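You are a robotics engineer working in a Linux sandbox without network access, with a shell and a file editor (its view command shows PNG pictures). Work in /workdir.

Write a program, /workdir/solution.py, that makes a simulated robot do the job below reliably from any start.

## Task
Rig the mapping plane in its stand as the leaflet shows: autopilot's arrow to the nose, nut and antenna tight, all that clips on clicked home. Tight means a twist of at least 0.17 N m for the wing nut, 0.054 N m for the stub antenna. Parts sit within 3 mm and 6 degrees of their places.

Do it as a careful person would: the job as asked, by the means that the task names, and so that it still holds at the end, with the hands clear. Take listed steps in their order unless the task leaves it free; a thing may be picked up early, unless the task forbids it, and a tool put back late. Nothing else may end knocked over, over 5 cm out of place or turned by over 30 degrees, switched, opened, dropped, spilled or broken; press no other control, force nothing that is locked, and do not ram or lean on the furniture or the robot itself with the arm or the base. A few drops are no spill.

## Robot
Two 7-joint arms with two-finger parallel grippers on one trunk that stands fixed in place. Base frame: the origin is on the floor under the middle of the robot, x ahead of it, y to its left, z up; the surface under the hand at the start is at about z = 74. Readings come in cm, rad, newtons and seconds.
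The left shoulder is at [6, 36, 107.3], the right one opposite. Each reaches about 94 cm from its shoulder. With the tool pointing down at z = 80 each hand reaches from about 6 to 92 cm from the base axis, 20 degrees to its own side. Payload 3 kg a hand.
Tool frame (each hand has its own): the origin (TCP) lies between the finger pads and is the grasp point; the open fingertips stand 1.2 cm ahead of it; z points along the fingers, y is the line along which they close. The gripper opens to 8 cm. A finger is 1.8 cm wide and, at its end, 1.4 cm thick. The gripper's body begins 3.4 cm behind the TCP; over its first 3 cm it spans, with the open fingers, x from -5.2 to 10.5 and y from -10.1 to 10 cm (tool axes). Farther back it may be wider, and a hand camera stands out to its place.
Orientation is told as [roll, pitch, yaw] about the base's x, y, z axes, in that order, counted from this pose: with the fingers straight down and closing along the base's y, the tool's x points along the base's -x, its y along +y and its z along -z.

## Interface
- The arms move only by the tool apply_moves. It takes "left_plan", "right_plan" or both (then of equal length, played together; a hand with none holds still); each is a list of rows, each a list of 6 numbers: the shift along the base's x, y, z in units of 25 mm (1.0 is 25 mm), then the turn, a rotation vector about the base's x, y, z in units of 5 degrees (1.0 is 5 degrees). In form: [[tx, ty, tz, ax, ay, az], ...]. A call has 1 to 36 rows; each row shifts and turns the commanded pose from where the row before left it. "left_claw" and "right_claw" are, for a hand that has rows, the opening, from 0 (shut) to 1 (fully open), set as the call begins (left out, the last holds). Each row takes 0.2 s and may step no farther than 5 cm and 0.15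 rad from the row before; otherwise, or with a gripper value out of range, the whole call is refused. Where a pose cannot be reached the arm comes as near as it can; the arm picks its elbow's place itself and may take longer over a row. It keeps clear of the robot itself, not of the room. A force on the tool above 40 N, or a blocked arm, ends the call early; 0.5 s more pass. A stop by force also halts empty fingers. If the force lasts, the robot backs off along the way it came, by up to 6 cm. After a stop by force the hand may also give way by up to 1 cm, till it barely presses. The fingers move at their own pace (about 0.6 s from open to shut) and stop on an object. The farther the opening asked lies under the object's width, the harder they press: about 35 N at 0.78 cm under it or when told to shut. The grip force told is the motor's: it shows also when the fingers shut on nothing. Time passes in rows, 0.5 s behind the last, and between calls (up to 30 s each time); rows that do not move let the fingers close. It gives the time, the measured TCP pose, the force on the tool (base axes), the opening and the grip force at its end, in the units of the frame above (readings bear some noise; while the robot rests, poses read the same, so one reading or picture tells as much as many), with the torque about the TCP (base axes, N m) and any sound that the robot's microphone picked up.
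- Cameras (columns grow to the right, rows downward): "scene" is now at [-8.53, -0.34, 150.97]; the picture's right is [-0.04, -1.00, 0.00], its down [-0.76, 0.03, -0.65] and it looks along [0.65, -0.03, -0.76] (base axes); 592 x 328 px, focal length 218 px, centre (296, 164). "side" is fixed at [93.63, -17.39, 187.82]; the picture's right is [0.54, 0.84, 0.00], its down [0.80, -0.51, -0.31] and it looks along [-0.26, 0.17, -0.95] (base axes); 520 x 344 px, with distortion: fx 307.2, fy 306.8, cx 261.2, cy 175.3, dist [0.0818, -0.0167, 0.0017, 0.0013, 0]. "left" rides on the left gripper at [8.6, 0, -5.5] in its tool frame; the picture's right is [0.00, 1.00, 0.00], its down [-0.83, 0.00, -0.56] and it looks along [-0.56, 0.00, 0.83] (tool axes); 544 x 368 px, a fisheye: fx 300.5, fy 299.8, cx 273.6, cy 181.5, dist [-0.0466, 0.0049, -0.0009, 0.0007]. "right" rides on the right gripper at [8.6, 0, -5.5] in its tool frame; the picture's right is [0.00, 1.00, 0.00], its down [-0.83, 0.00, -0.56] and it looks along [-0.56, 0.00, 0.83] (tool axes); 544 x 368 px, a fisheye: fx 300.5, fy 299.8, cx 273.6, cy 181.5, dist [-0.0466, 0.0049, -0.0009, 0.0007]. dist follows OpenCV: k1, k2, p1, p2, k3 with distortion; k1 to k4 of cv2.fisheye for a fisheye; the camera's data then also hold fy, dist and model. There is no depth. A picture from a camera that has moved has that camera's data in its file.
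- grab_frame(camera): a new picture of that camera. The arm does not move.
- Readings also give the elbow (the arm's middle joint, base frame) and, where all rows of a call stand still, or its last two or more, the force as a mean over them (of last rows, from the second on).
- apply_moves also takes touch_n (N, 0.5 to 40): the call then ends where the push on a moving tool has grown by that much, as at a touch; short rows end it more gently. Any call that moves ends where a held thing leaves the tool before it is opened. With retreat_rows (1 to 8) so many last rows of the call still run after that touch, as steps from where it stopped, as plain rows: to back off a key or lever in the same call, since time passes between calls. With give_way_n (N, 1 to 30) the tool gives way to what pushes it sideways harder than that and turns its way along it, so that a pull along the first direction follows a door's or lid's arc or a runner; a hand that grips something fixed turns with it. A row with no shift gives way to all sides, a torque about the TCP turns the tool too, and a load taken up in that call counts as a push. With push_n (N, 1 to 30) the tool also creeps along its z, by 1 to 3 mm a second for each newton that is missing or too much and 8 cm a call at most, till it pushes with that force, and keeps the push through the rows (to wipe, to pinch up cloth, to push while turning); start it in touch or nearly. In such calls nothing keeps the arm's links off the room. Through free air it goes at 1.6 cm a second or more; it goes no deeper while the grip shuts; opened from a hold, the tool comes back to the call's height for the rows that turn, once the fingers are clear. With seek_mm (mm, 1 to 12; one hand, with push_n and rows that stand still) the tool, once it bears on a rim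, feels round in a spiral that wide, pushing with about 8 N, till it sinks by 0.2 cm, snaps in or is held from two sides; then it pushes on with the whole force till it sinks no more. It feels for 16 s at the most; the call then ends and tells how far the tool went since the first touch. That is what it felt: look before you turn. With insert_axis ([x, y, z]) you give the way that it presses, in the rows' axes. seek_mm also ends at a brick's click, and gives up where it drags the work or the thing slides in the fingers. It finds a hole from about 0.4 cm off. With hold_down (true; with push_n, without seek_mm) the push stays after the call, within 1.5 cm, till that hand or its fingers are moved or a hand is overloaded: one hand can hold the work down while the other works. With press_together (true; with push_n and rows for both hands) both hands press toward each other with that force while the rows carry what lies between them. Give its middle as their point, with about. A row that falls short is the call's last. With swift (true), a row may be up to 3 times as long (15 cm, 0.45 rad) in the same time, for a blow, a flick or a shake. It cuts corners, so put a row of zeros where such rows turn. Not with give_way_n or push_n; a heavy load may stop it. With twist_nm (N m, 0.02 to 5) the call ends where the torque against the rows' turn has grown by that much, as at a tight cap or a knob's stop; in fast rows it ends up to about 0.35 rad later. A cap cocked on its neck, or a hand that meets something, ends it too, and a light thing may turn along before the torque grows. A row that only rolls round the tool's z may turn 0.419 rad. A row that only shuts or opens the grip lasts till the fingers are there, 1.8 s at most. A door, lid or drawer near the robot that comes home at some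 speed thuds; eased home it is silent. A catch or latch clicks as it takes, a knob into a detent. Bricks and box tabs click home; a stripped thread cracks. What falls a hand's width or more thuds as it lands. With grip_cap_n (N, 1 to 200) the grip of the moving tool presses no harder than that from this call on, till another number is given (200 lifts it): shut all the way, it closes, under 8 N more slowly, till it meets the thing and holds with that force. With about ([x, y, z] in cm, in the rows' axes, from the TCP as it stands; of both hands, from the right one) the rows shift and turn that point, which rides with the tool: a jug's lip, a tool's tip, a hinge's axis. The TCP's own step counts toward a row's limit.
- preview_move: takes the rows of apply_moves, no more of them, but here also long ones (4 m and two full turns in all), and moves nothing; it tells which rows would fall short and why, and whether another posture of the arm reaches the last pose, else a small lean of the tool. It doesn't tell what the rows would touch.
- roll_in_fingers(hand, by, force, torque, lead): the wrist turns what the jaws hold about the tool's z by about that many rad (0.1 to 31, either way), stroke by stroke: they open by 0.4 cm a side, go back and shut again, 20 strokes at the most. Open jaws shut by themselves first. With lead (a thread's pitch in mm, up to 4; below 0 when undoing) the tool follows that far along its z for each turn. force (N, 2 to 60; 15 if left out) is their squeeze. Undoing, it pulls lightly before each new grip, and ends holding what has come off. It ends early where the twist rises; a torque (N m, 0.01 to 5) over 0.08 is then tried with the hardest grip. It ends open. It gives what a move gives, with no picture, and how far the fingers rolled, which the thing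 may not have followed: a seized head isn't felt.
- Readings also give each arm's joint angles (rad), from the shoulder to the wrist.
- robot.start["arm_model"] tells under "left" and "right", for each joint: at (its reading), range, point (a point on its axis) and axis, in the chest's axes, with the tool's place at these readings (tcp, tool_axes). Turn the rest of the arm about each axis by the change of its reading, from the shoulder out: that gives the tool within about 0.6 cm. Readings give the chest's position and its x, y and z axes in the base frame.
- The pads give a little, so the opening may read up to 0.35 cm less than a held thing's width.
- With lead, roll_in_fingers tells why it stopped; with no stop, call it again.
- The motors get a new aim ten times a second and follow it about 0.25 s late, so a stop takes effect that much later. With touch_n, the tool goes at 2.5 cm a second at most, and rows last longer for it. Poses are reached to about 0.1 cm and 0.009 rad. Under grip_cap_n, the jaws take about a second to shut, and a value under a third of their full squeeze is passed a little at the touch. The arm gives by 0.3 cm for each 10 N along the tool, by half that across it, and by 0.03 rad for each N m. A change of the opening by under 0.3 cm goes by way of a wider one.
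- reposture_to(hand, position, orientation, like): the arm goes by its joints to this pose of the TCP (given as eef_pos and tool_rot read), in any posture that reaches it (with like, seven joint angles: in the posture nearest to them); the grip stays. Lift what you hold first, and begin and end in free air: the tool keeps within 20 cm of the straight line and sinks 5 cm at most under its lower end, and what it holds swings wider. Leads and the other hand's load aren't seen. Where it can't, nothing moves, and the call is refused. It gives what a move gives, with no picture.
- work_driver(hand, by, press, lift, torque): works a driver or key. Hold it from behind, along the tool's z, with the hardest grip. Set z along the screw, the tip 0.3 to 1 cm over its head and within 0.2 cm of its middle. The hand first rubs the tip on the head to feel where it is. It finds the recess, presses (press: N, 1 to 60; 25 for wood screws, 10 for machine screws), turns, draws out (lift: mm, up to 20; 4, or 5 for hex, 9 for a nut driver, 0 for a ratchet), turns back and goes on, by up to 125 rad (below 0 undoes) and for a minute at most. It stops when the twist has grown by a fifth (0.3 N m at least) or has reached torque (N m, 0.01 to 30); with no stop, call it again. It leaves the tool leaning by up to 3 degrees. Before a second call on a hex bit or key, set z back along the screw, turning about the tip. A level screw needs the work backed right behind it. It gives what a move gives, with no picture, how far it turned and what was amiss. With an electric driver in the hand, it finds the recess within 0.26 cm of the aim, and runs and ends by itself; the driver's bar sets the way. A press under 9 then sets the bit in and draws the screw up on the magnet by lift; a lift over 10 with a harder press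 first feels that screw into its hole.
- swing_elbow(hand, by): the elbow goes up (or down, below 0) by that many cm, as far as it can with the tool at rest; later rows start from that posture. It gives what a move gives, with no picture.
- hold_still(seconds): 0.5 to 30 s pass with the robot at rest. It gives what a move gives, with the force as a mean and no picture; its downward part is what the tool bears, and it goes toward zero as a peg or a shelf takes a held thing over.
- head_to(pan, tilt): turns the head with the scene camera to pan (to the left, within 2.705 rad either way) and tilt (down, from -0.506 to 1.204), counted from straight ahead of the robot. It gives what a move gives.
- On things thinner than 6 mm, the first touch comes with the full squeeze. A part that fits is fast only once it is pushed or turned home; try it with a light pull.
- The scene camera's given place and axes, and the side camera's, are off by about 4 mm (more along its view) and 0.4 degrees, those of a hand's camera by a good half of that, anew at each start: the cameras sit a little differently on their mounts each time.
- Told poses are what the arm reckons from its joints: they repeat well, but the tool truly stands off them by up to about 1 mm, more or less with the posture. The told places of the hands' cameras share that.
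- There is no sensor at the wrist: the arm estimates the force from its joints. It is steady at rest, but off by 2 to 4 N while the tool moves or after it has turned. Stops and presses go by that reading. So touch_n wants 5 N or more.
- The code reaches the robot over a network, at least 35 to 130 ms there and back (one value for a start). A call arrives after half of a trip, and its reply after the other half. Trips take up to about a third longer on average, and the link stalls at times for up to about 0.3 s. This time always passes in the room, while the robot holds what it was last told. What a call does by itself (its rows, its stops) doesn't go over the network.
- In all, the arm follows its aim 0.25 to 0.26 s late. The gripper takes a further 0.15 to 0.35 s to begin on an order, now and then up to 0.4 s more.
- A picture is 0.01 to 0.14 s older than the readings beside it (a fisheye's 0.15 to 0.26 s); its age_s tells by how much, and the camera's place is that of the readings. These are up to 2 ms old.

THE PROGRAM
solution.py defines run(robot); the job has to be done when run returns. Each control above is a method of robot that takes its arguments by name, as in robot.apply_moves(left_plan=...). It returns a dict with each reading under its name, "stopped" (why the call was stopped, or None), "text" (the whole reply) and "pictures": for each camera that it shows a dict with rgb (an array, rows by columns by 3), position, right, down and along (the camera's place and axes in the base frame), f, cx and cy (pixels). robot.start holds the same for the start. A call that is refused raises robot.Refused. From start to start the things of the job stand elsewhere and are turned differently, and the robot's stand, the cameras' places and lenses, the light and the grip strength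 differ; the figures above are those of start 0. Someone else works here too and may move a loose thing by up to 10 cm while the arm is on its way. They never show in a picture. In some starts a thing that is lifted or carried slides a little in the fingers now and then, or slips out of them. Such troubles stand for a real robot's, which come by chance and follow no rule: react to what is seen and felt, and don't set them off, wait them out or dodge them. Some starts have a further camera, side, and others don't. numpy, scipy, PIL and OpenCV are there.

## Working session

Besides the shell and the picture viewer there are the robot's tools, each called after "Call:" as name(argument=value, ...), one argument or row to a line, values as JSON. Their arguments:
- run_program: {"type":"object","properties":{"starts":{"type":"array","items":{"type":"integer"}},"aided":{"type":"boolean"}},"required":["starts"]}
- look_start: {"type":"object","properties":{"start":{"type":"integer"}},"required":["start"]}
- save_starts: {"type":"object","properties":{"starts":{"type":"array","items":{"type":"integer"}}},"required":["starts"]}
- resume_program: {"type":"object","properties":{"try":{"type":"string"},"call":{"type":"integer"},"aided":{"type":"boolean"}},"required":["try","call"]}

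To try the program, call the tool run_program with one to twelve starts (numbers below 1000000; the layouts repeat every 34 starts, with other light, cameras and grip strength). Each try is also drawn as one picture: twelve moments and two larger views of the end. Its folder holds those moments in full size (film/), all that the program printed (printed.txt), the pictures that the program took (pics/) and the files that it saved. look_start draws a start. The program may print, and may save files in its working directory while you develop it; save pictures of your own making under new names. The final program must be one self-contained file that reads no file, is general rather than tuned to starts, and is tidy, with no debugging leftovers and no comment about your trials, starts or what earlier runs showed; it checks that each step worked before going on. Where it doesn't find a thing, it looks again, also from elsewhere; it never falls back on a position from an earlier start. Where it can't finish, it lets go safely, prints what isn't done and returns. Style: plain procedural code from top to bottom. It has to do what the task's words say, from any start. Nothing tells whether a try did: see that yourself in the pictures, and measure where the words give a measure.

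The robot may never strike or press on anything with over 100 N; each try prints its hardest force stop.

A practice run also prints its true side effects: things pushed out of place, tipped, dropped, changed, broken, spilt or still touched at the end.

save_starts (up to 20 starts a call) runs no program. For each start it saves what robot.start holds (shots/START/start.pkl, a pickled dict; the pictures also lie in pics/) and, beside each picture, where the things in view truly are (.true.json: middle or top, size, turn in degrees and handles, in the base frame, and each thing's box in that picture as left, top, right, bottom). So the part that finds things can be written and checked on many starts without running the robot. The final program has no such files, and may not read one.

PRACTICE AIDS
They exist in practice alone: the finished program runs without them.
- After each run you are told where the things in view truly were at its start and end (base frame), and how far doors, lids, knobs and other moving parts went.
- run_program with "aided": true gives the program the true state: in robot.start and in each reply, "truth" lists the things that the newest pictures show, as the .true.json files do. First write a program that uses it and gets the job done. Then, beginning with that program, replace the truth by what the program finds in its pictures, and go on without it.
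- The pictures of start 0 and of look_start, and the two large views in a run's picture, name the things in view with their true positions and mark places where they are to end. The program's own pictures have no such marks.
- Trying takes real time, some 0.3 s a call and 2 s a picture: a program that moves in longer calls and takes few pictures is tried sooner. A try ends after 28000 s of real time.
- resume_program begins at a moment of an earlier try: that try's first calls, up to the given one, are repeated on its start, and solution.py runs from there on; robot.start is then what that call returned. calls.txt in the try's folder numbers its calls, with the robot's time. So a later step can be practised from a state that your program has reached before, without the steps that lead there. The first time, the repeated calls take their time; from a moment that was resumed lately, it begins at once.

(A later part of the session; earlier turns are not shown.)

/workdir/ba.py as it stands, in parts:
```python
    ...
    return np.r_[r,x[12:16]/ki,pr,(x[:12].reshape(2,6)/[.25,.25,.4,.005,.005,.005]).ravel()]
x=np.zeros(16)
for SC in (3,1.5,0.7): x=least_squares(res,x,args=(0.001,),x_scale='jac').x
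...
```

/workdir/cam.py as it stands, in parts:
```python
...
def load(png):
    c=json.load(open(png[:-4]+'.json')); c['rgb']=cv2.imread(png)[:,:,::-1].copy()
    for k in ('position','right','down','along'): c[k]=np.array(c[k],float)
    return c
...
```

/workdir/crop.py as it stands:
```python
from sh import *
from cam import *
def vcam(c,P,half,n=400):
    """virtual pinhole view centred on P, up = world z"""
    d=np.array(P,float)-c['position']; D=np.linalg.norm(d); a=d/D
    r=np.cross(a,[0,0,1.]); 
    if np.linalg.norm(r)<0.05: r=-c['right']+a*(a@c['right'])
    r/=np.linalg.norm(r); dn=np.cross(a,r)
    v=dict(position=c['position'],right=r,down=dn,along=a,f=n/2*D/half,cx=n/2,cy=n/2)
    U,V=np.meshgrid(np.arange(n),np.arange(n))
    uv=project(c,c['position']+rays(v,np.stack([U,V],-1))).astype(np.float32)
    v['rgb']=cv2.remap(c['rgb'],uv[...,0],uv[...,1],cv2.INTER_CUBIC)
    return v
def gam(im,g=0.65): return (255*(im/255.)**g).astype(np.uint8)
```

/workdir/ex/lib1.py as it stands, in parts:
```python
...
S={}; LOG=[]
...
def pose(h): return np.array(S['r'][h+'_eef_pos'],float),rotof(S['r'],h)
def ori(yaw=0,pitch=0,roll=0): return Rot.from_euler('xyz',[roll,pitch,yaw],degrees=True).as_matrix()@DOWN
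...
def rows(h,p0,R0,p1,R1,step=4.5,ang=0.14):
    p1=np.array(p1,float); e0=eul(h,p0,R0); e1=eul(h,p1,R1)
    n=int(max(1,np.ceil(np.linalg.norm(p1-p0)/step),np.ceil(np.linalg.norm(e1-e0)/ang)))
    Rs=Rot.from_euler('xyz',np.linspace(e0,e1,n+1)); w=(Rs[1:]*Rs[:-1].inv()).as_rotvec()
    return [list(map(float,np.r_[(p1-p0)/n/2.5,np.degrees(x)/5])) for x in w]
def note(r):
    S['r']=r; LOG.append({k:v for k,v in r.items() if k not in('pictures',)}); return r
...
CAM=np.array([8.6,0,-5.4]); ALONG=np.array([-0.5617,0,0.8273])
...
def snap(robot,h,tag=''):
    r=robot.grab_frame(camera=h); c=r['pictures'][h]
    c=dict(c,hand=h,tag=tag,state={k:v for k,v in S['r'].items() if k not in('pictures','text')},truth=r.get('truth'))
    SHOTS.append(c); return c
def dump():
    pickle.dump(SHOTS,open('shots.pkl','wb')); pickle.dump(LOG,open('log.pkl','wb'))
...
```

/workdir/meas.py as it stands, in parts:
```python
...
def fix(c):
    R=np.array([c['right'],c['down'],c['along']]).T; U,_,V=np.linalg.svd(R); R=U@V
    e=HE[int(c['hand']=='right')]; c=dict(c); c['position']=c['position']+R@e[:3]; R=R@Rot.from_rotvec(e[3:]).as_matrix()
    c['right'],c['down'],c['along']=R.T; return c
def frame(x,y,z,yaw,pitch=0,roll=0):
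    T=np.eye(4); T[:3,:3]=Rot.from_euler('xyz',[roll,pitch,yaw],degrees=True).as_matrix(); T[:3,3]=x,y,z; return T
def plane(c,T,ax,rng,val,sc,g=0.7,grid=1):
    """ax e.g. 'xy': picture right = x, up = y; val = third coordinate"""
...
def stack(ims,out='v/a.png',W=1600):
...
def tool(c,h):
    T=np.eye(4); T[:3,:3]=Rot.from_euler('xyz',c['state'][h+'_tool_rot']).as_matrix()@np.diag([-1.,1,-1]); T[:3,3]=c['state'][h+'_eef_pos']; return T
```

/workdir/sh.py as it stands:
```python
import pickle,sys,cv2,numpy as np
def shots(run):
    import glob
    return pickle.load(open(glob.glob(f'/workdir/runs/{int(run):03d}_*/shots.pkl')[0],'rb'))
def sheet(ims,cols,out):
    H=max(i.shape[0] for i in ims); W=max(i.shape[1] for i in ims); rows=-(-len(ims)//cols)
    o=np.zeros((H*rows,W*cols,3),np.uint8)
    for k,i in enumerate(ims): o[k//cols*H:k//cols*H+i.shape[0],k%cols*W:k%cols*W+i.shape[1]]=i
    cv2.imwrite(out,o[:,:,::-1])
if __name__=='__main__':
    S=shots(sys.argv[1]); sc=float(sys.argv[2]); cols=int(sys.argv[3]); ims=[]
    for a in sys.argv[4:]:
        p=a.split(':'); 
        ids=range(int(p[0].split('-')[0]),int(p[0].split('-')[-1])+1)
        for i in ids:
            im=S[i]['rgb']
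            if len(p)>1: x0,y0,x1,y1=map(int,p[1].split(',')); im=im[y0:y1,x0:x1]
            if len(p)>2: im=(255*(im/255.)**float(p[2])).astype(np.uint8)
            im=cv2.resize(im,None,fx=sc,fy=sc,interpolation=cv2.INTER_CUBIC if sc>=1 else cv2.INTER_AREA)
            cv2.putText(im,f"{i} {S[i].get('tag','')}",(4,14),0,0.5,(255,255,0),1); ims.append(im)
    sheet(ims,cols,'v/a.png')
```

View /workdir/v/a.png

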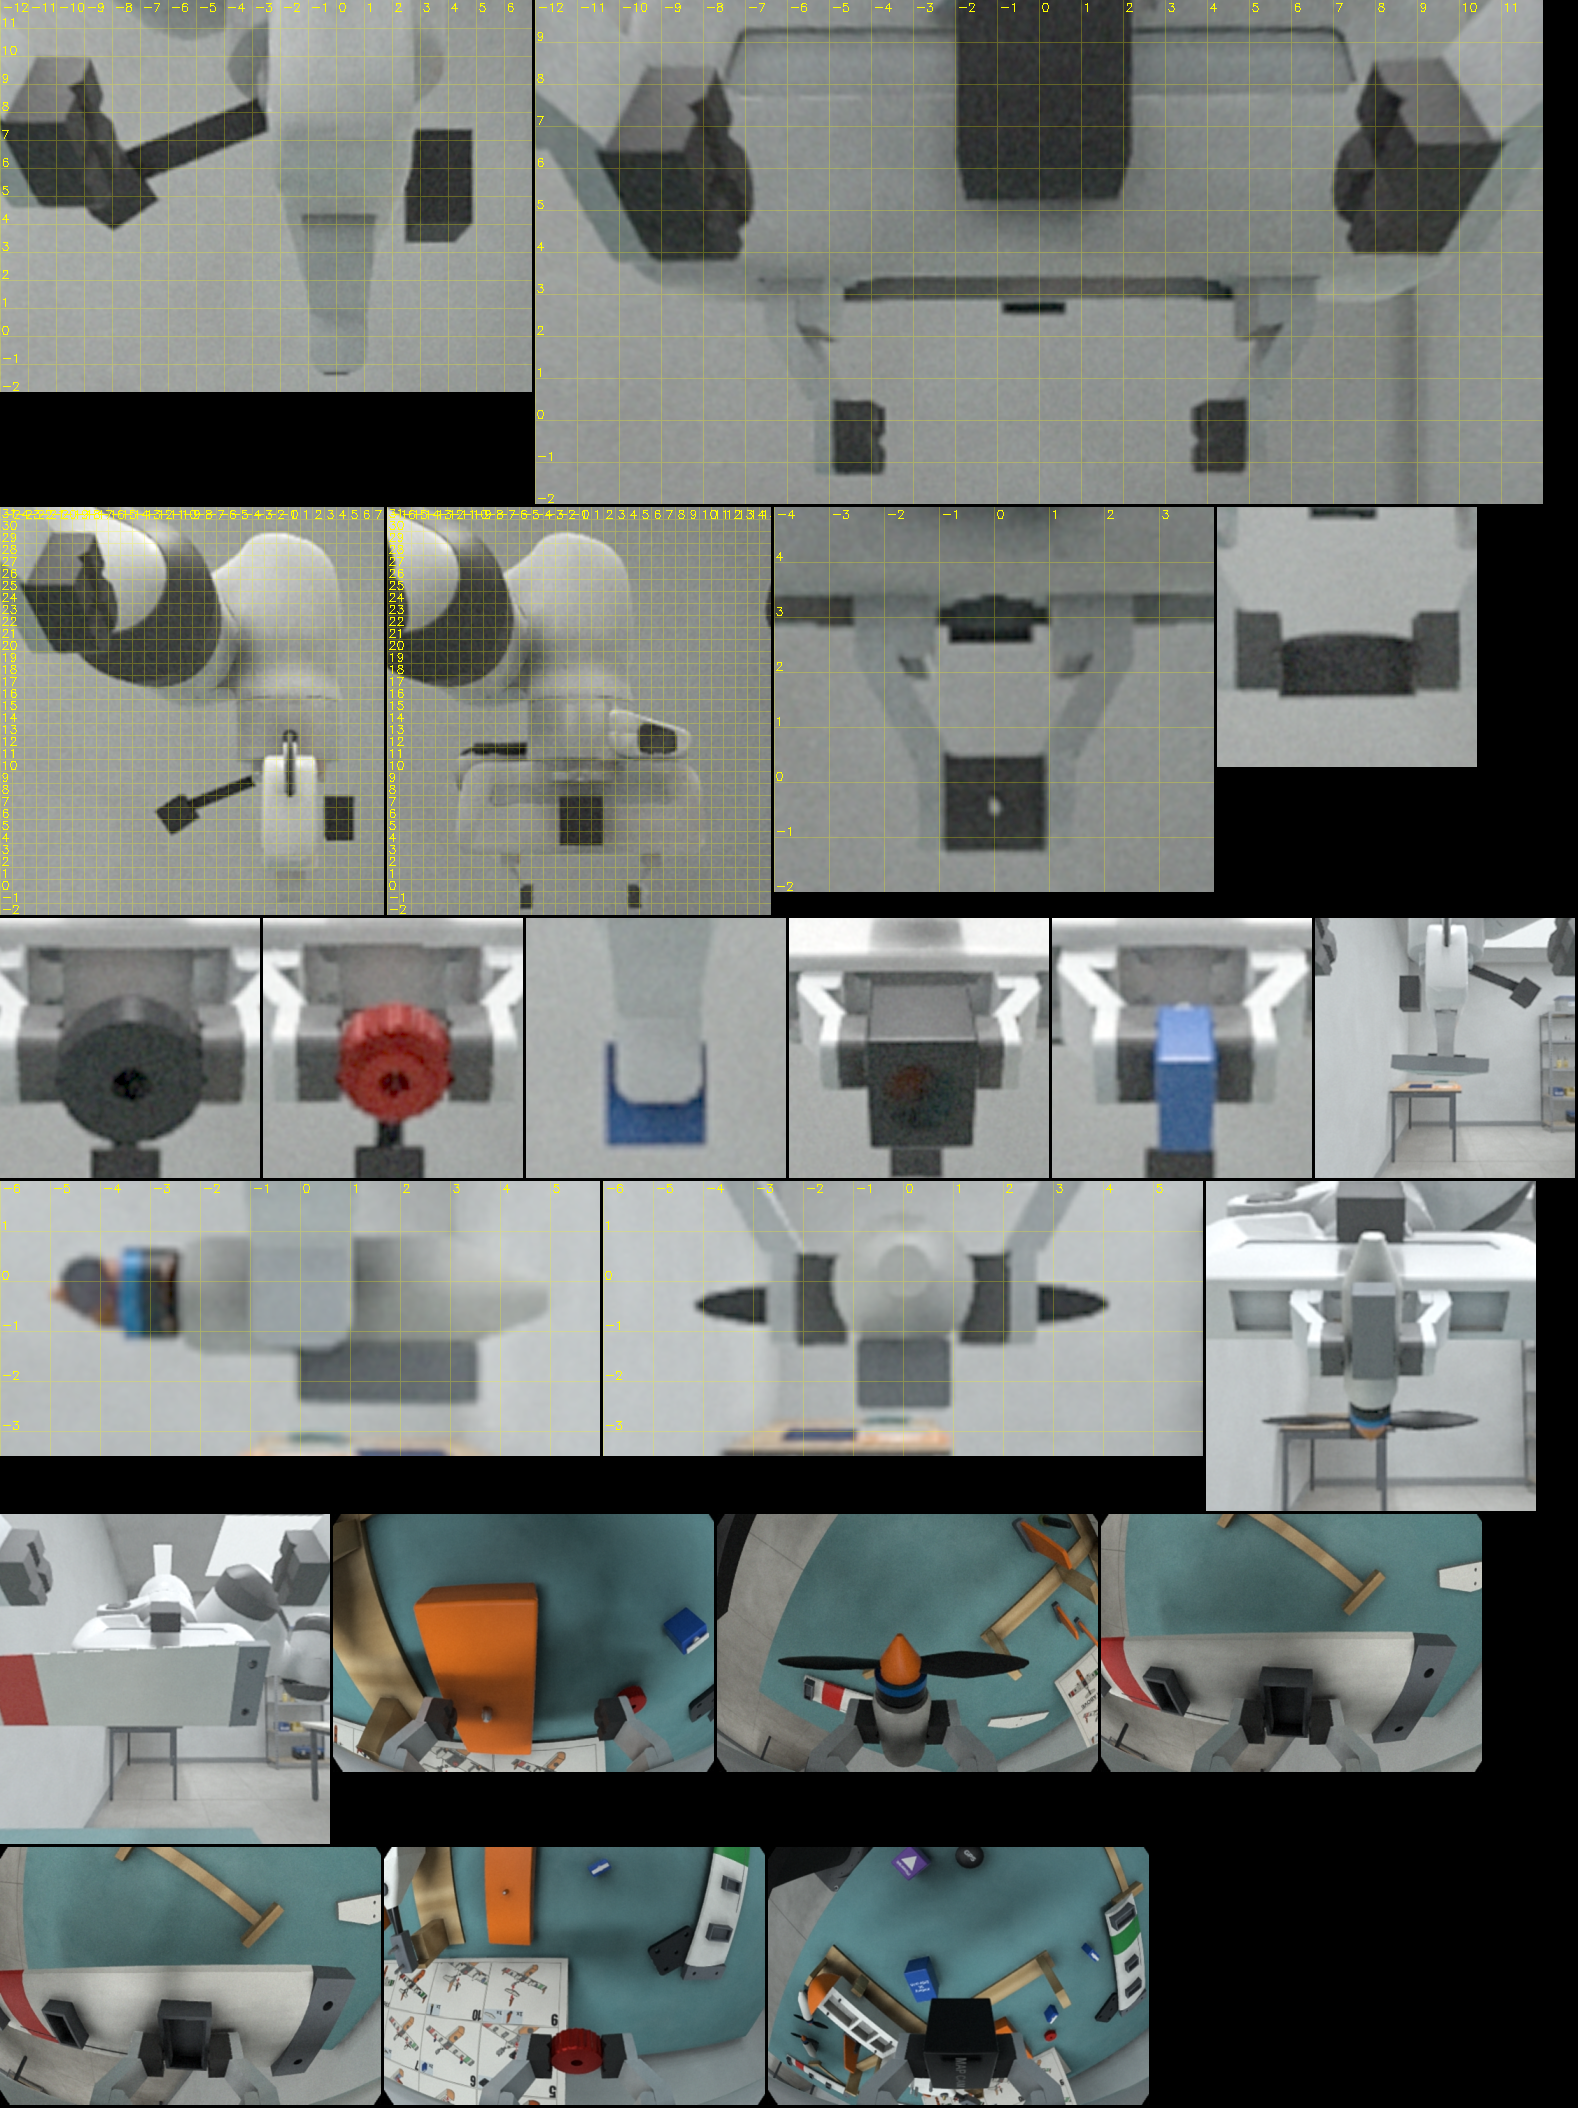

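```bash
cd /workdir; python3 -c "
from meas import *
np.set_printoptions(precision=4,suppress=True,linewidth=150)
def off(c,h):
    T=tool(c,h); R=np.array([c['right'],c['down'],c['along']]).T
    R0=np.array([[0,1,0],[-.8268,0,-.5625],[-.5625,0,.8268]]).T
    return np.r_[T[:3,:3].T@(c['position']-T[:3,3]),Rot.from_matrix(T[:3,:3].T@R@R0.T).as_rotvec()]
for h in ('left','right'):
    A=[]
    for s in range(34):
        st=pickle.load(open(f'shots/{s}/start.pkl','rb')); c=dict(st['pictures'][h],state=st); A.append(off(c,h))
        if s<3: print({k:v for k,v in c.items() if k in('f','fy','cx','cy','dist')})
    A=np.array(A); print(h,A.mean(0),A.std(0))
for r in (4,5):
  for h in ('left','right'):
    A=np.array([off(c,h) for c in shots(r) if c['hand']==h]); print(r,h,A.mean(0),A.std(0))
A=np.array([off(c,'right') for c in shots(5) if c['hand']=='right']); print(A[:8])
A=np.array([off(c,'left') for c in shots(4) if c['hand']=='left']); print(A[:16])
"
cat > ex/e4.py <<'E'
def both(robot,L,R,claw):
    a={}
    for h,(p,Q) in (('left',L),('right',R)): a[h+'_plan']=rows(h,*pose(h),p,Q); a[h+'_claw']=claw
    n=max(len(a['left_plan']),len(a['right_plan']))
    for h,(p,Q) in (('left',L),('right',R)):
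        a[h+'_plan']=rows(h,*pose(h),p,Q,step=np.linalg.norm(p-pose(h)[0])/(n-.01))
        a[h+'_plan']+=[[0]*6]*(n+2-len(a[h+'_plan']))
    r=note(robot.apply_moves(**a))
    if r['stopped']: print(r['stopped'])
def run(robot):
    S['r']=robot.start; t=time.time()
    Q=ori(0,20)
    for x,y,claw in ((38,0,1),(36,22,0),(60,22,1),(62,0,0.5),(60,-22,1),(36,-22,0.25)):
        both(robot,(np.array([x,y+27,108])-Q@CAM,Q),(np.array([x,y-27,108])-Q@CAM,Q),claw)
        snap(robot,'left');snap(robot,'right')
    dump(); print(t,time.time())
E
cat ex/lib1.py ex/e4.py > solution.py
```

```text
{'f': 300.5, 'cx': 273.6, 'cy': 181.5, 'fy': 299.8, 'dist': array([-0.0466,  0.0049, -0.0009,  0.0007])}
{'f': 300.5, 'cx': 273.6, 'cy': 181.5, 'fy': 299.8, 'dist': array([-0.0466,  0.0049, -0.0009,  0.0007])}
{'f': 300.5, 'cx': 273.6, 'cy': 181.5, 'fy': 299.8, 'dist': array([-0.0466,  0.0049, -0.0009,  0.0007])}
left [ 8.5631 -0.0022 -5.4096  0.0001  0.0004 -0.0001] [0.0254 0.0302 0.0149 0.001  0.001  0.001 ]
{'f': 300.5, 'cx': 273.6, 'cy': 181.5, 'fy': 299.8, 'dist': array([-0.0466,  0.0049, -0.0009,  0.0007])}
{'f': 300.5, 'cx': 273.6, 'cy': 181.5, 'fy': 299.8, 'dist': array([-0.0466,  0.0049, -0.0009,  0.0007])}
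{'f': 300.5, 'cx': 273.6, 'cy': 181.5, 'fy': 299.8, 'dist': array([-0.0466,  0.0049, -0.0009,  0.0007])}
right [ 8.5659 -0.002  -5.3953  0.0001  0.0003 -0.0002] [0.0481 0.0435 0.016  0.0009 0.0011 0.001 ]
4 left [ 8.5622 -0.0026 -5.4118  0.0001  0.0003  0.0007] [0.0241 0.0273 0.0163 0.0006 0.0006 0.0006]
4 right [ 8.5761  0.0158 -5.3927 -0.0001  0.      0.0004] [0.0523 0.0351 0.0184 0.0007 0.0007 0.0005]
5 left [ 8.557   0.0061 -5.4134  0.0004  0.0006  0.0002] [0.027  0.0286 0.0109 0.0008 0.0007 0.0006]
5 right [ 8.6082  0.0285 -5.4102  0.0009  0.0003  0.0004] [0.0253 0.0528 0.0189 0.0007 0.0005 0.0004]
[[ 8.621   0.07   -5.4228  0.0016  0.0002  0.0003]
 [ 8.6237  0.0699 -5.409   0.0015  0.0002  0.0004]
 [ 8.6154  0.0699 -5.4145  0.0014  0.0003  0.0003]
 [ 8.6293  0.06   -5.4173  0.0015  0.0002  0.0004]
 [ 8.621   0.07   -5.4228  0.0016  0.0003  0.0003]
 [ 8.6154  0.0799 -5.4145  0.0015  0.0003  0.0003]
 [ 8.621   0.07   -5.4228  0.0015  0.0003  0.0003]
 [ 8.621   0.07   -5.4228  0.0015  0.0003  0.0003]]
[[ 8.55    0.     -5.39    0.0003  0.0003 -0.0001]
 [ 8.55   -0.02   -5.41    0.0002  0.0009  0.0004]
 [ 8.58   -0.03   -5.41   -0.0002  0.0011  0.0001]
 [ 8.54   -0.03   -5.42   -0.0001  0.0009  0.0002]
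 [ 8.54    0.01   -5.37    0.0001  0.0003  0.0003]
 [ 8.5471  0.0515 -5.4374  0.0008  0.0002  0.0013]
 [ 8.5892  0.0068 -5.4172  0.0008 -0.0003  0.0015]
 [ 8.5392  0.0314 -5.4071  0.     -0.0004  0.0017]
 [ 8.5696  0.0344 -5.3871 -0.0008  0.0002  0.0011]
 [ 8.5492  0.0275 -5.3972  0.0003 -0.0001  0.0002]
 [ 8.55    0.0344 -5.4099  0.0011  0.0007  0.0006]
 [ 8.57    0.0036 -5.41   -0.0005  0.0001  0.0003]
 [ 8.58    0.0245 -5.41    0.0012  0.0003  0.0005]
 [ 8.57    0.0136 -5.45   -0.0006  0.0001  0.0005]
 [ 8.5877 -0.047  -5.407  -0.0005  0.0004 -0.0006]
 [ 8.5859 -0.0097 -5.423  -0.0005  0.0008  0.0005]]
```

Call:
run_program(
  starts=[1,2,3,4],
)

```text
start 1: the program ran to its end; ended at 14 s after 18 calls; force stops 0; side effects: none; picture: runs/006_start1/film.png
truly, at the start (base frame, cm): plane battery middle [39.5, 27.8, 75.7], turned 30.0 degrees; mapping camera middle [52.4, 20.3, 75.7], turned -76.0 degrees; autopilot middle [44.2, 6.8, 75.6], turned 10.0 degrees; red-banded wing middle [61.4, -56.2, 76.3], turned -123.0 degrees; wing servo middle [69.4, 10.6, 75.4], turned 124.0 degrees; green-banded wing middle [79.6, 41.1, 76.1], turned -169.0 degrees; wing servo middle [49.5, 29.8, 75.4], turned -97.0 degrees; wing clamp middle [79.3, 11.5, 74.4], turned 171.0 degrees; tailplane middle [78.3, -30.8, 74.4], turned -86.0 degrees; bay hatch middle [69.1, 21.8, 75.6], turned 15.0 degrees; gps puck middle [48.6, 12.6, 74.7], turned -85.0 degrees; wing nut middle [69.8, 5.0, 74.7], turned 76.0 degrees; tail fin middle [61.1, -34.9, 78.1], turned -78.0 degrees; stub antenna middle [65.4, -14.3, 77.0], turned -149.0 degrees; motor pod middle [40.5, -16.3, 75.7], turned 54.0 degrees; motor pod middle [42.0, -35.3, 75.7], turned -86.0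 degrees
truly, at the end (base frame, cm): plane battery middle [39.5, 27.8, 75.7], turned 30.0 degrees; mapping camera middle [52.4, 20.3, 75.7], turned -76.0 degrees; autopilot middle [44.2, 6.8, 75.6], turned 10.0 degrees; red-banded wing middle [61.4, -56.2, 76.3], turned -123.0 degrees; wing servo middle [69.4, 10.6, 75.4], turned 124.0 degrees; green-banded wing middle [79.6, 41.1, 76.1], turned -169.0 degrees; wing servo middle [49.5, 29.8, 75.4], turned -97.0 degrees; wing clamp middle [79.3, 11.5, 74.4], turned 171.0 degrees; tailplane middle [78.3, -30.8, 74.4], turned -86.0 degrees; bay hatch middle [69.1, 21.8, 75.6], turned 15.0 degrees; gps puck middle [48.6, 12.6, 74.7], turned -85.0 degrees; wing nut middle [69.8, 5.0, 74.7], turned 76.0 degrees; tail fin middle [61.1, -34.9, 78.1], turned -78.0 degrees; stub antenna middle [65.4, -14.3, 77.0], turned -149.0 degrees; motor pod middle [40.5, -16.3, 75.7], turned 54.0 degrees; motor pod middle [42.0, -35.3, 75.7], turned -86.0 degrees
1797979427.1120985 1797979460.281315

start 2: the program ran to its end; ended at 15 s after 18 calls; force stops 0; side effects: none; picture: runs/006_start2/film.png
truly, at the start (base frame, cm): plane battery middle [57.9, 14.0, 75.7], turned 76.0 degrees; mapping camera middle [54.5, 6.6, 75.7], turned 131.0 degrees; autopilot middle [42.3, 29.2, 75.6], turned -15.0 degrees; red-banded wing middle [53.1, -49.4, 76.3], turned 17.0 degrees; wing servo middle [70.8, -11.8, 75.4], turned 129.0 degrees; green-banded wing middle [82.2, 34.0, 76.2], turned 168.0 degrees; wing servo middle [57.8, 44.1, 75.4], turned -16.0 degrees; wing clamp middle [84.5, 14.0, 74.4], turned 0.0 degrees; tailplane middle [83.7, -40.3, 74.4], turned 81.0 degrees; bay hatch middle [70.9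, 11.9, 75.6], turned -176.0 degrees; gps puck middle [57.3, 25.3, 74.7], turned 139.0 degrees; wing nut middle [77.6, 32.7, 74.8], turned 50.0 degrees; tail fin middle [84.7, -11.4, 78.1], turned 89.0 degrees; stub antenna middle [62.4, -24.1, 77.0], turned 135.0 degrees; motor pod middle [49.9, -16.6, 75.7], turned 11.0 degrees; motor pod middle [48.2, -31.5, 75.7], turned -90.0 degrees
truly, at the end (base frame, cm): plane battery middle [57.9, 14.0, 75.7], turned 76.0 degrees; mapping camera middle [54.5, 6.6, 75.7], turned 131.0 degrees; autopilot middle [42.3, 29.2, 75.6], turned -15.0 degrees; red-banded wing middle [53.1, -49.4, 76.3], turned 17.0 degrees; wing servo middle [70.8, -11.8, 75.4], turned 129.0 degrees; green-banded wing middle [82.2, 34.0, 76.2], turned 168.0 degrees; wing servo middle [57.8, 44.1, 75.4], turned -16.0 degrees; wing clamp middle [84.5, 14.0, 74.4], turned 0.0 degrees; tailplane middle [83.7, -40.3, 74.4], turned 81.0 degrees; bay hatch middle [70.9, 11.9, 75.6], turned -176.0 degrees; gps puck middle [57.3, 25.3, 74.7], turned 139.0 degrees; wing nut middle [77.6, 32.7, 74.8], turned 50.0 degrees; tail fin middle [84.7, -11.4, 78.1], turned 89.0 degrees; stub antenna middle [62.4, -24.1, 77.0], turned 135.0 degrees; motor pod middle [49.9, -16.6, 75.7], turned 11.0 degrees; motor pod middle [48.2, -31.5, 75.7], turned -90.0 degrees
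1797979427.098303 1797979462.4205935

start 3: the program ran to its end; ended at 13 s after 18 calls; force stops 0; side effects: none; picture: runs/006_start3/film.png
truly, at the start (base frame, cm): plane battery middle [45.0, 17.6, 75.7], turned -84.0 degrees; mapping camera middle [65.7, 23.2, 75.7], turned 92.0 degrees; autopilot middle [45.5, 23.0, 75.6], turned -93.0 degrees; red-banded wing middle [53.7, -53.2, 75.9], turned -58.0 degrees; wing servo middle [50.3, 10.3, 75.4], turned 62.0 degrees; green-banded wing middle [40.5, 46.3, 75.9], turned -169.0 degrees; wing servo middle [36.8, 18.5, 75.4], turned 8.0 degrees; wing clamp middle [73.3, 26.2, 74.4], turned 164.0 degrees; tailplane middle [74.9, -21.9, 74.4], turned -90.0 degrees; bay hatch middle [68.2, 46.2, 75.6], turned -100.0 degrees; gps puck middle [40.3, 29.0, 74.7], turned -60.0 degrees; wing nut middle [63.9, 28.2, 74.7], turned -7.0 degrees; tail fin middle [83.9, -29.5, 78.1], turned -58.0 degrees; stub antenna middle [58.0, -30.9, 77.0], turned 119.0 degrees; motor pod middle [32.2, -13.3, 75.7], turned 160.0 degrees; motor pod middle [45.5, -28.1, 75.7], turned 18.0 degrees
truly, at the end (base frame, cm): plane battery middle [45.0, 17.6, 75.7], turned -84.0 degrees; mapping camera middle [65.7, 23.2, 75.7], turned 92.0 degrees; autopilot middle [45.5, 23.0, 75.6], turned -93.0 degrees; red-banded wing middle [53.7, -53.2, 75.9], turned -58.0 degrees; wing servo middle [50.3, 10.3, 75.4], turned 62.0 degrees; green-banded wing middle [40.5, 46.3, 75.9], turned -169.0 degrees; wing servo middle [36.8, 18.5, 75.4], turned 8.0 degrees; wing clamp middle [73.3, 26.2, 74.4], turned 164.0 degrees; tailplane middle [74.9, -21.9, 74.4], turned -90.0 degrees; bay hatch middle [68.2, 46.2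, 75.6], turned -100.0 degrees; gps puck middle [40.3, 29.0, 74.7], turned -60.0 degrees; wing nut middle [63.9, 28.2, 74.7], turned -7.0 degrees; tail fin middle [83.9, -29.5, 78.1], turned -58.0 degrees; stub antenna middle [58.0, -30.9, 77.0], turned 119.0 degrees; motor pod middle [32.2, -13.3, 75.7], turned 160.0 degrees; motor pod middle [45.5, -28.1, 75.7], turned 18.0 degrees
1797979427.1188529 1797979461.0965168

start 4: the program ran to its end; ended at 13 s after 18 calls; force stops 0; side effects: none; picture: runs/006_start4/film.png
truly, at the start (base frame, cm): plane battery middle [41.9, 16.4, 75.7], turned -50.0 degrees; mapping camera middle [38.6, 9.0, 75.7], turned -29.0 degrees; autopilot middle [45.6, 26.8, 75.6], turned -82.0 degrees; red-banded wing middle [61.1, -48.1, 75.5], turned 89.0 degrees; wing servo middle [39.9, 29.9, 75.4], turned 77.0 degrees; green-banded wing middle [44.6, 43.8, 76.7], turned -8.0 degrees; wing servo middle [38.4, 24.9, 75.4], turned 21.0 degrees; wing clamp middle [91.3, 31.8, 74.4], turned -96.0 degrees; tailplane middle [79.6, -38.3, 74.4], turned -57.0 degrees; bay hatch middle [78.2, 17.0, 75.6], turned -1.0 degrees; gps puck middle [49.2, 14.3, 74.7], turned -119.0 degrees; wing nut middle [68.4, 10.7, 74.7], turned 90.0 degrees; tail fin middle [52.2, -10.0, 78.1], turned 165.0 degrees; stub antenna middle [67.3, -7.3, 77.0], turned 149.0 degrees; motor pod middle [42.7, -11.3, 75.7], turned -94.0 degrees; motor pod middle [46.2, -29.6, 75.7], turned 41.0 degrees
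truly, at the end (base frame, cm): plane battery middle [41.9, 16.4, 75.7], turned -50.0 degrees; mapping camera middle [38.6, 9.0, 75.7], turned -29.0 degrees; autopilot middle [45.6, 26.8, 75.6], turned -82.0 degrees; red-banded wing middle [61.1, -48.1, 75.5], turned 89.0 degrees; wing servo middle [39.9, 29.9, 75.4], turned 77.0 degrees; green-banded wing middle [44.6, 43.8, 76.7], turned -8.0 degrees; wing servo middle [38.4, 24.9, 75.4], turned 21.0 degrees; wing clamp middle [91.3, 31.8, 74.4], turned -96.0 degrees; tailplane middle [79.6, -38.3, 74.4], turned -57.0 degrees; bay hatch middle [78.2, 17.0, 75.6], turned -1.0 degrees; gps puck middle [49.2, 14.3, 74.7], turned -119.0 degrees; wing nut middle [68.4, 10.7, 74.7], turned 90.0 degrees; tail fin middle [52.2, -10.0, 78.1], turned 165.0 degrees; stub antenna middle [67.3, -7.3, 77.0], turned 149.0 degrees; motor pod middle [42.7, -11.3, 75.7], turned -94.0 degrees; motor pod middle [46.2, -29.6, 75.7], turned 41.0 degrees
1797979427.6831717 1797979462.3680568
```

```bash
cd /workdir; sed -e 's/^x=np.zeros(16)/from meas import tool\nM0=np.array([[0,1,0],[-.8268,0,-.5625],[-.5625,0,.8268]]).T\nfor a in (0,0.5,1):\n  TT=np.array([tool(c,c["hand"]) for c in S]);Ra=np.array([RC(c) for c in S]);Pa=np.array([c["position"] for c in S]);R0=(1-a)*Ra+a*TT[:,:3,:3]@M0;P0=(1-a)*Pa+a*(TT[:,:3,3]+TT[:,:3,:3]@[8.565,0,-5.4]);x=np.zeros(16)\n  for SC in (3,1.5,0.7): o=least_squares(res,x,args=(0.001,),x_scale="jac");x=o.x\n  print(a,o.cost,np.round(x,4))\nraise SystemExit/' ba.py > ba2.py; python3 ba2.py | tail -9; python3 -c "
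from sh import *
S=pickle.load(open('runs/006_start2/shots.pkl','rb'))
sheet([S[i]['rgb'][::-1,::-1] for i in (4,6,8,2,0,10,5,7,9,3,1,11)],3,'v/a.png')"
```

```text
 -5.630e-01 -8.000e-04  8.265e-01]
4803
0 3322.821432414219 [ 0.0015 -0.044   0.1261  0.0007 -0.0022  0.0034  0.3342  0.0171  0.0933
  0.0006 -0.0037 -0.0006  0.     -0.     -0.      0.    ]
0.5 3290.149730954045 [ 1.700e-02 -8.500e-03  8.890e-02  1.600e-03 -3.000e-03  3.800e-03
  3.446e-01  1.900e-03  1.149e-01 -3.000e-04 -4.400e-03  5.000e-04
  0.000e+00 -0.000e+00 -0.000e+00 -0.000e+00]
1 3362.5529136592127 [ 0.0066  0.0185  0.0563  0.0023 -0.0028  0.0041  0.3381 -0.0168  0.133
 -0.0012 -0.0043  0.0009  0.      0.     -0.     -0.    ]
```

View /workdir/v/a.png

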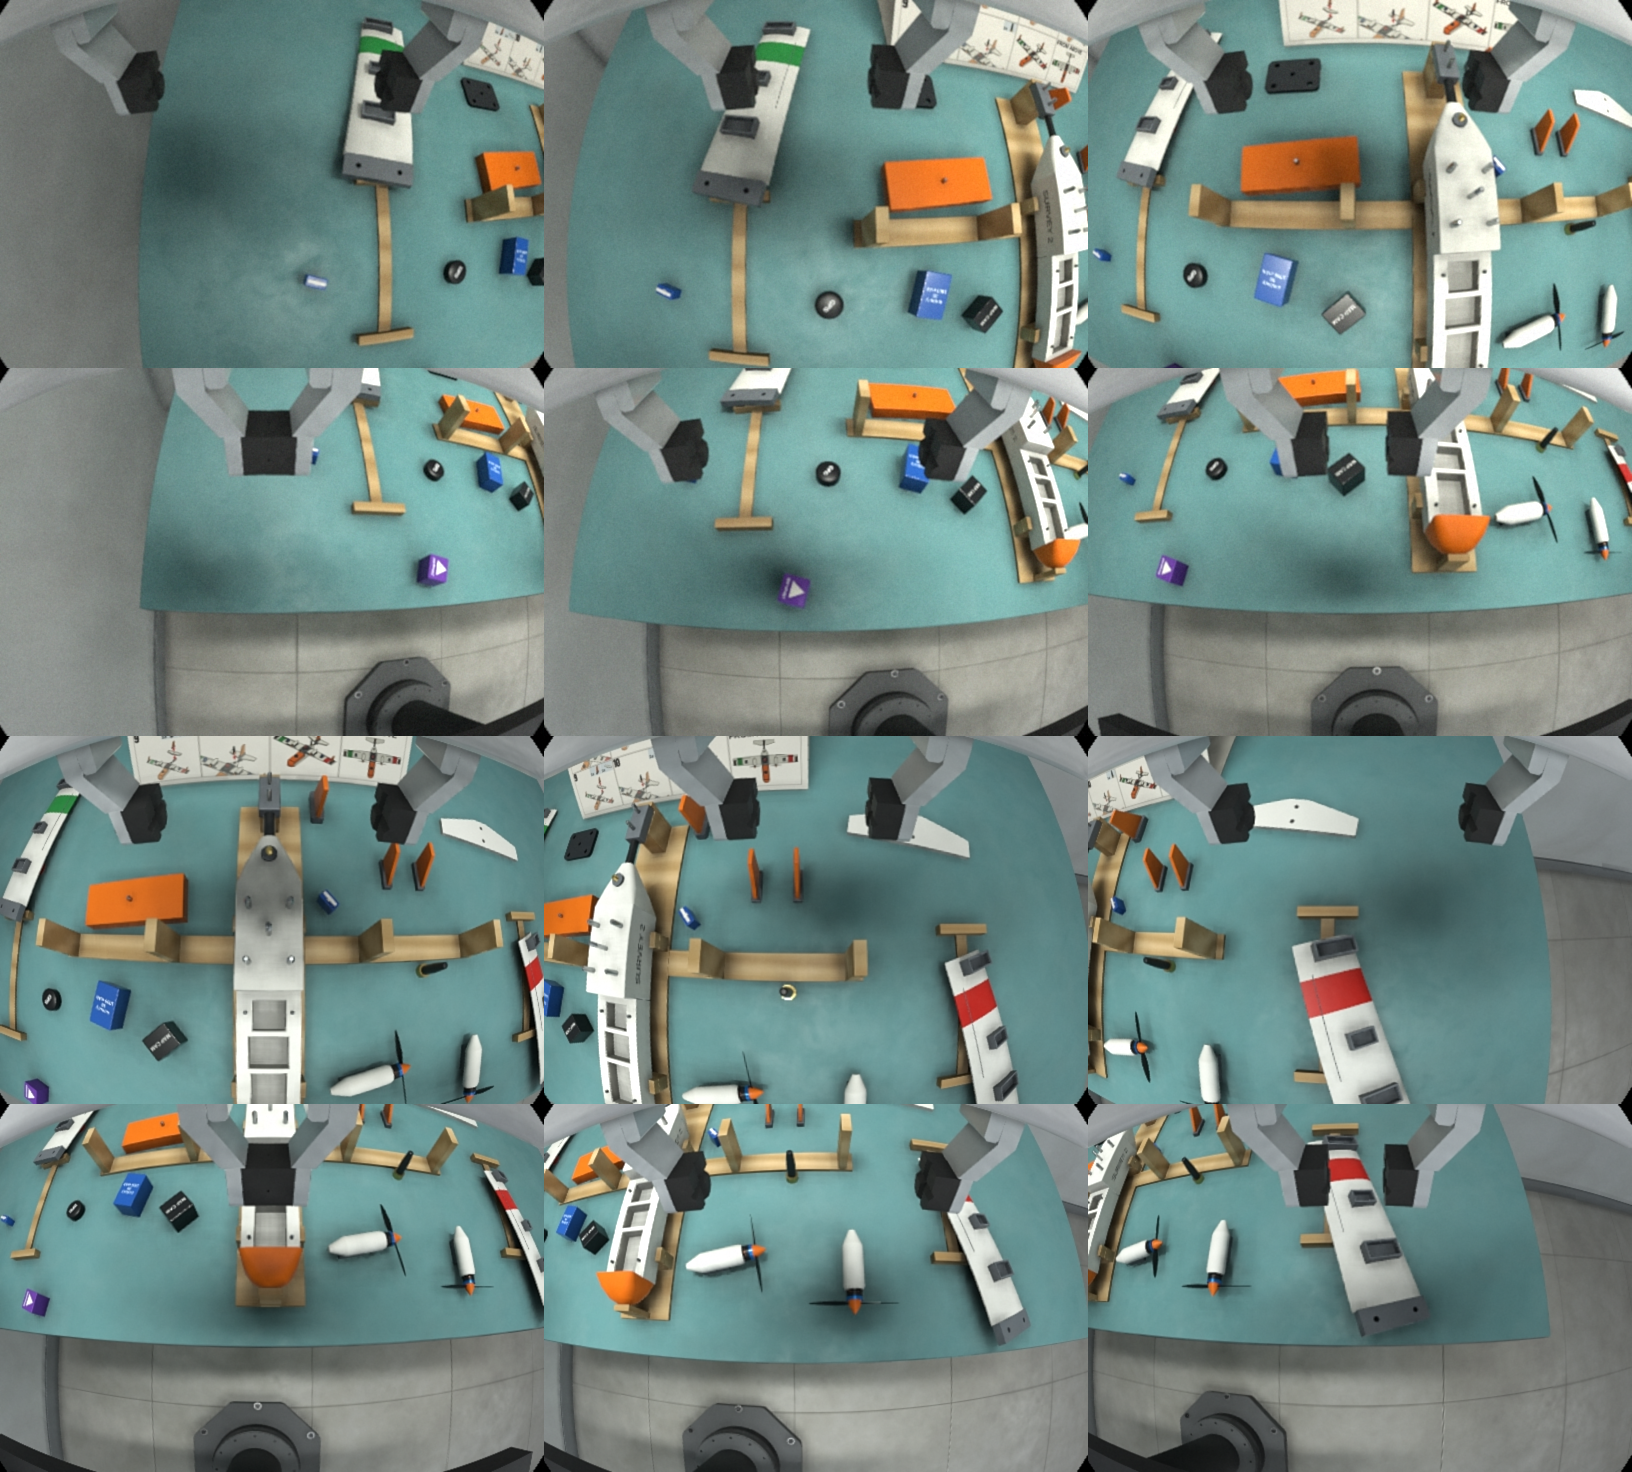

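```bash
cd /workdir; python3 -c "
from meas import *
S=[fix(c) for c in shots(4)]; S5=[fix(c) for c in shots(5)]
ims=[]
G=frame(71.9,51,76.2,-1,2.5,0)
ims+=[plane(S[47],G,'xy',[-15,15,-5.5,5.5],0,36),plane(S[61],frame(87.2,-25.7,74,38),'xy',[-9.5,3,-3.5,3.5],0.8,40)]
ims+=[plane(S[48],G,'xy',[-15,15,-4,4],1.1,36),plane(S[42],frame(81.4,44.6,74,-145),'xy',[-3.5,3.5,-4.5,4.5],0.8,34,.5)]
ims+=[plane(S[53],frame(52.3,-2.6,74,-7),'xz',[-4,4,-1,9],-.35,40),plane(S[56],frame(66.6,-5,74,-4),'xz',[-4,4,-1,7],-.3,40),plane(S[54],frame(52.4,1.3,74,0),'yz',[-2,2,-1,7],0,45),plane(S[39],frame(72.7,22.3,74,-5),'xz',[-8,8,-1,5],-2.8,35)]
ims+=[plane(S[30],frame(38.3,31.4,74,179),'xy',[-2,2,-2,2],3.3,60),plane(S[54],frame(52.3,-2.6,74,-7),'xy',[-4,4,-2,2],1.2,45),plane(S[57],frame(66.6,-5,74,-4),'xy',[-4,4,-2,2],1,45),plane(S[59],frame(59,-34,74,-17),'xy',[-12,12,-5,5],1.5,22)]
S2=pickle.load(open('runs/006_start2/shots.pkl','rb'))
ims+=[plane(S2[5],frame(66.5,-6,74,0),'yx',[-31,31,-6,22],z,13,grid=2) for z in (0.8,8)]+[plane(S2[6],frame(66.5,-6,74,0),'xy',[-20,8,34,46],1.5,14,grid=2)]
stack(ims,W=1630)
"
```

```text
(no output)
```

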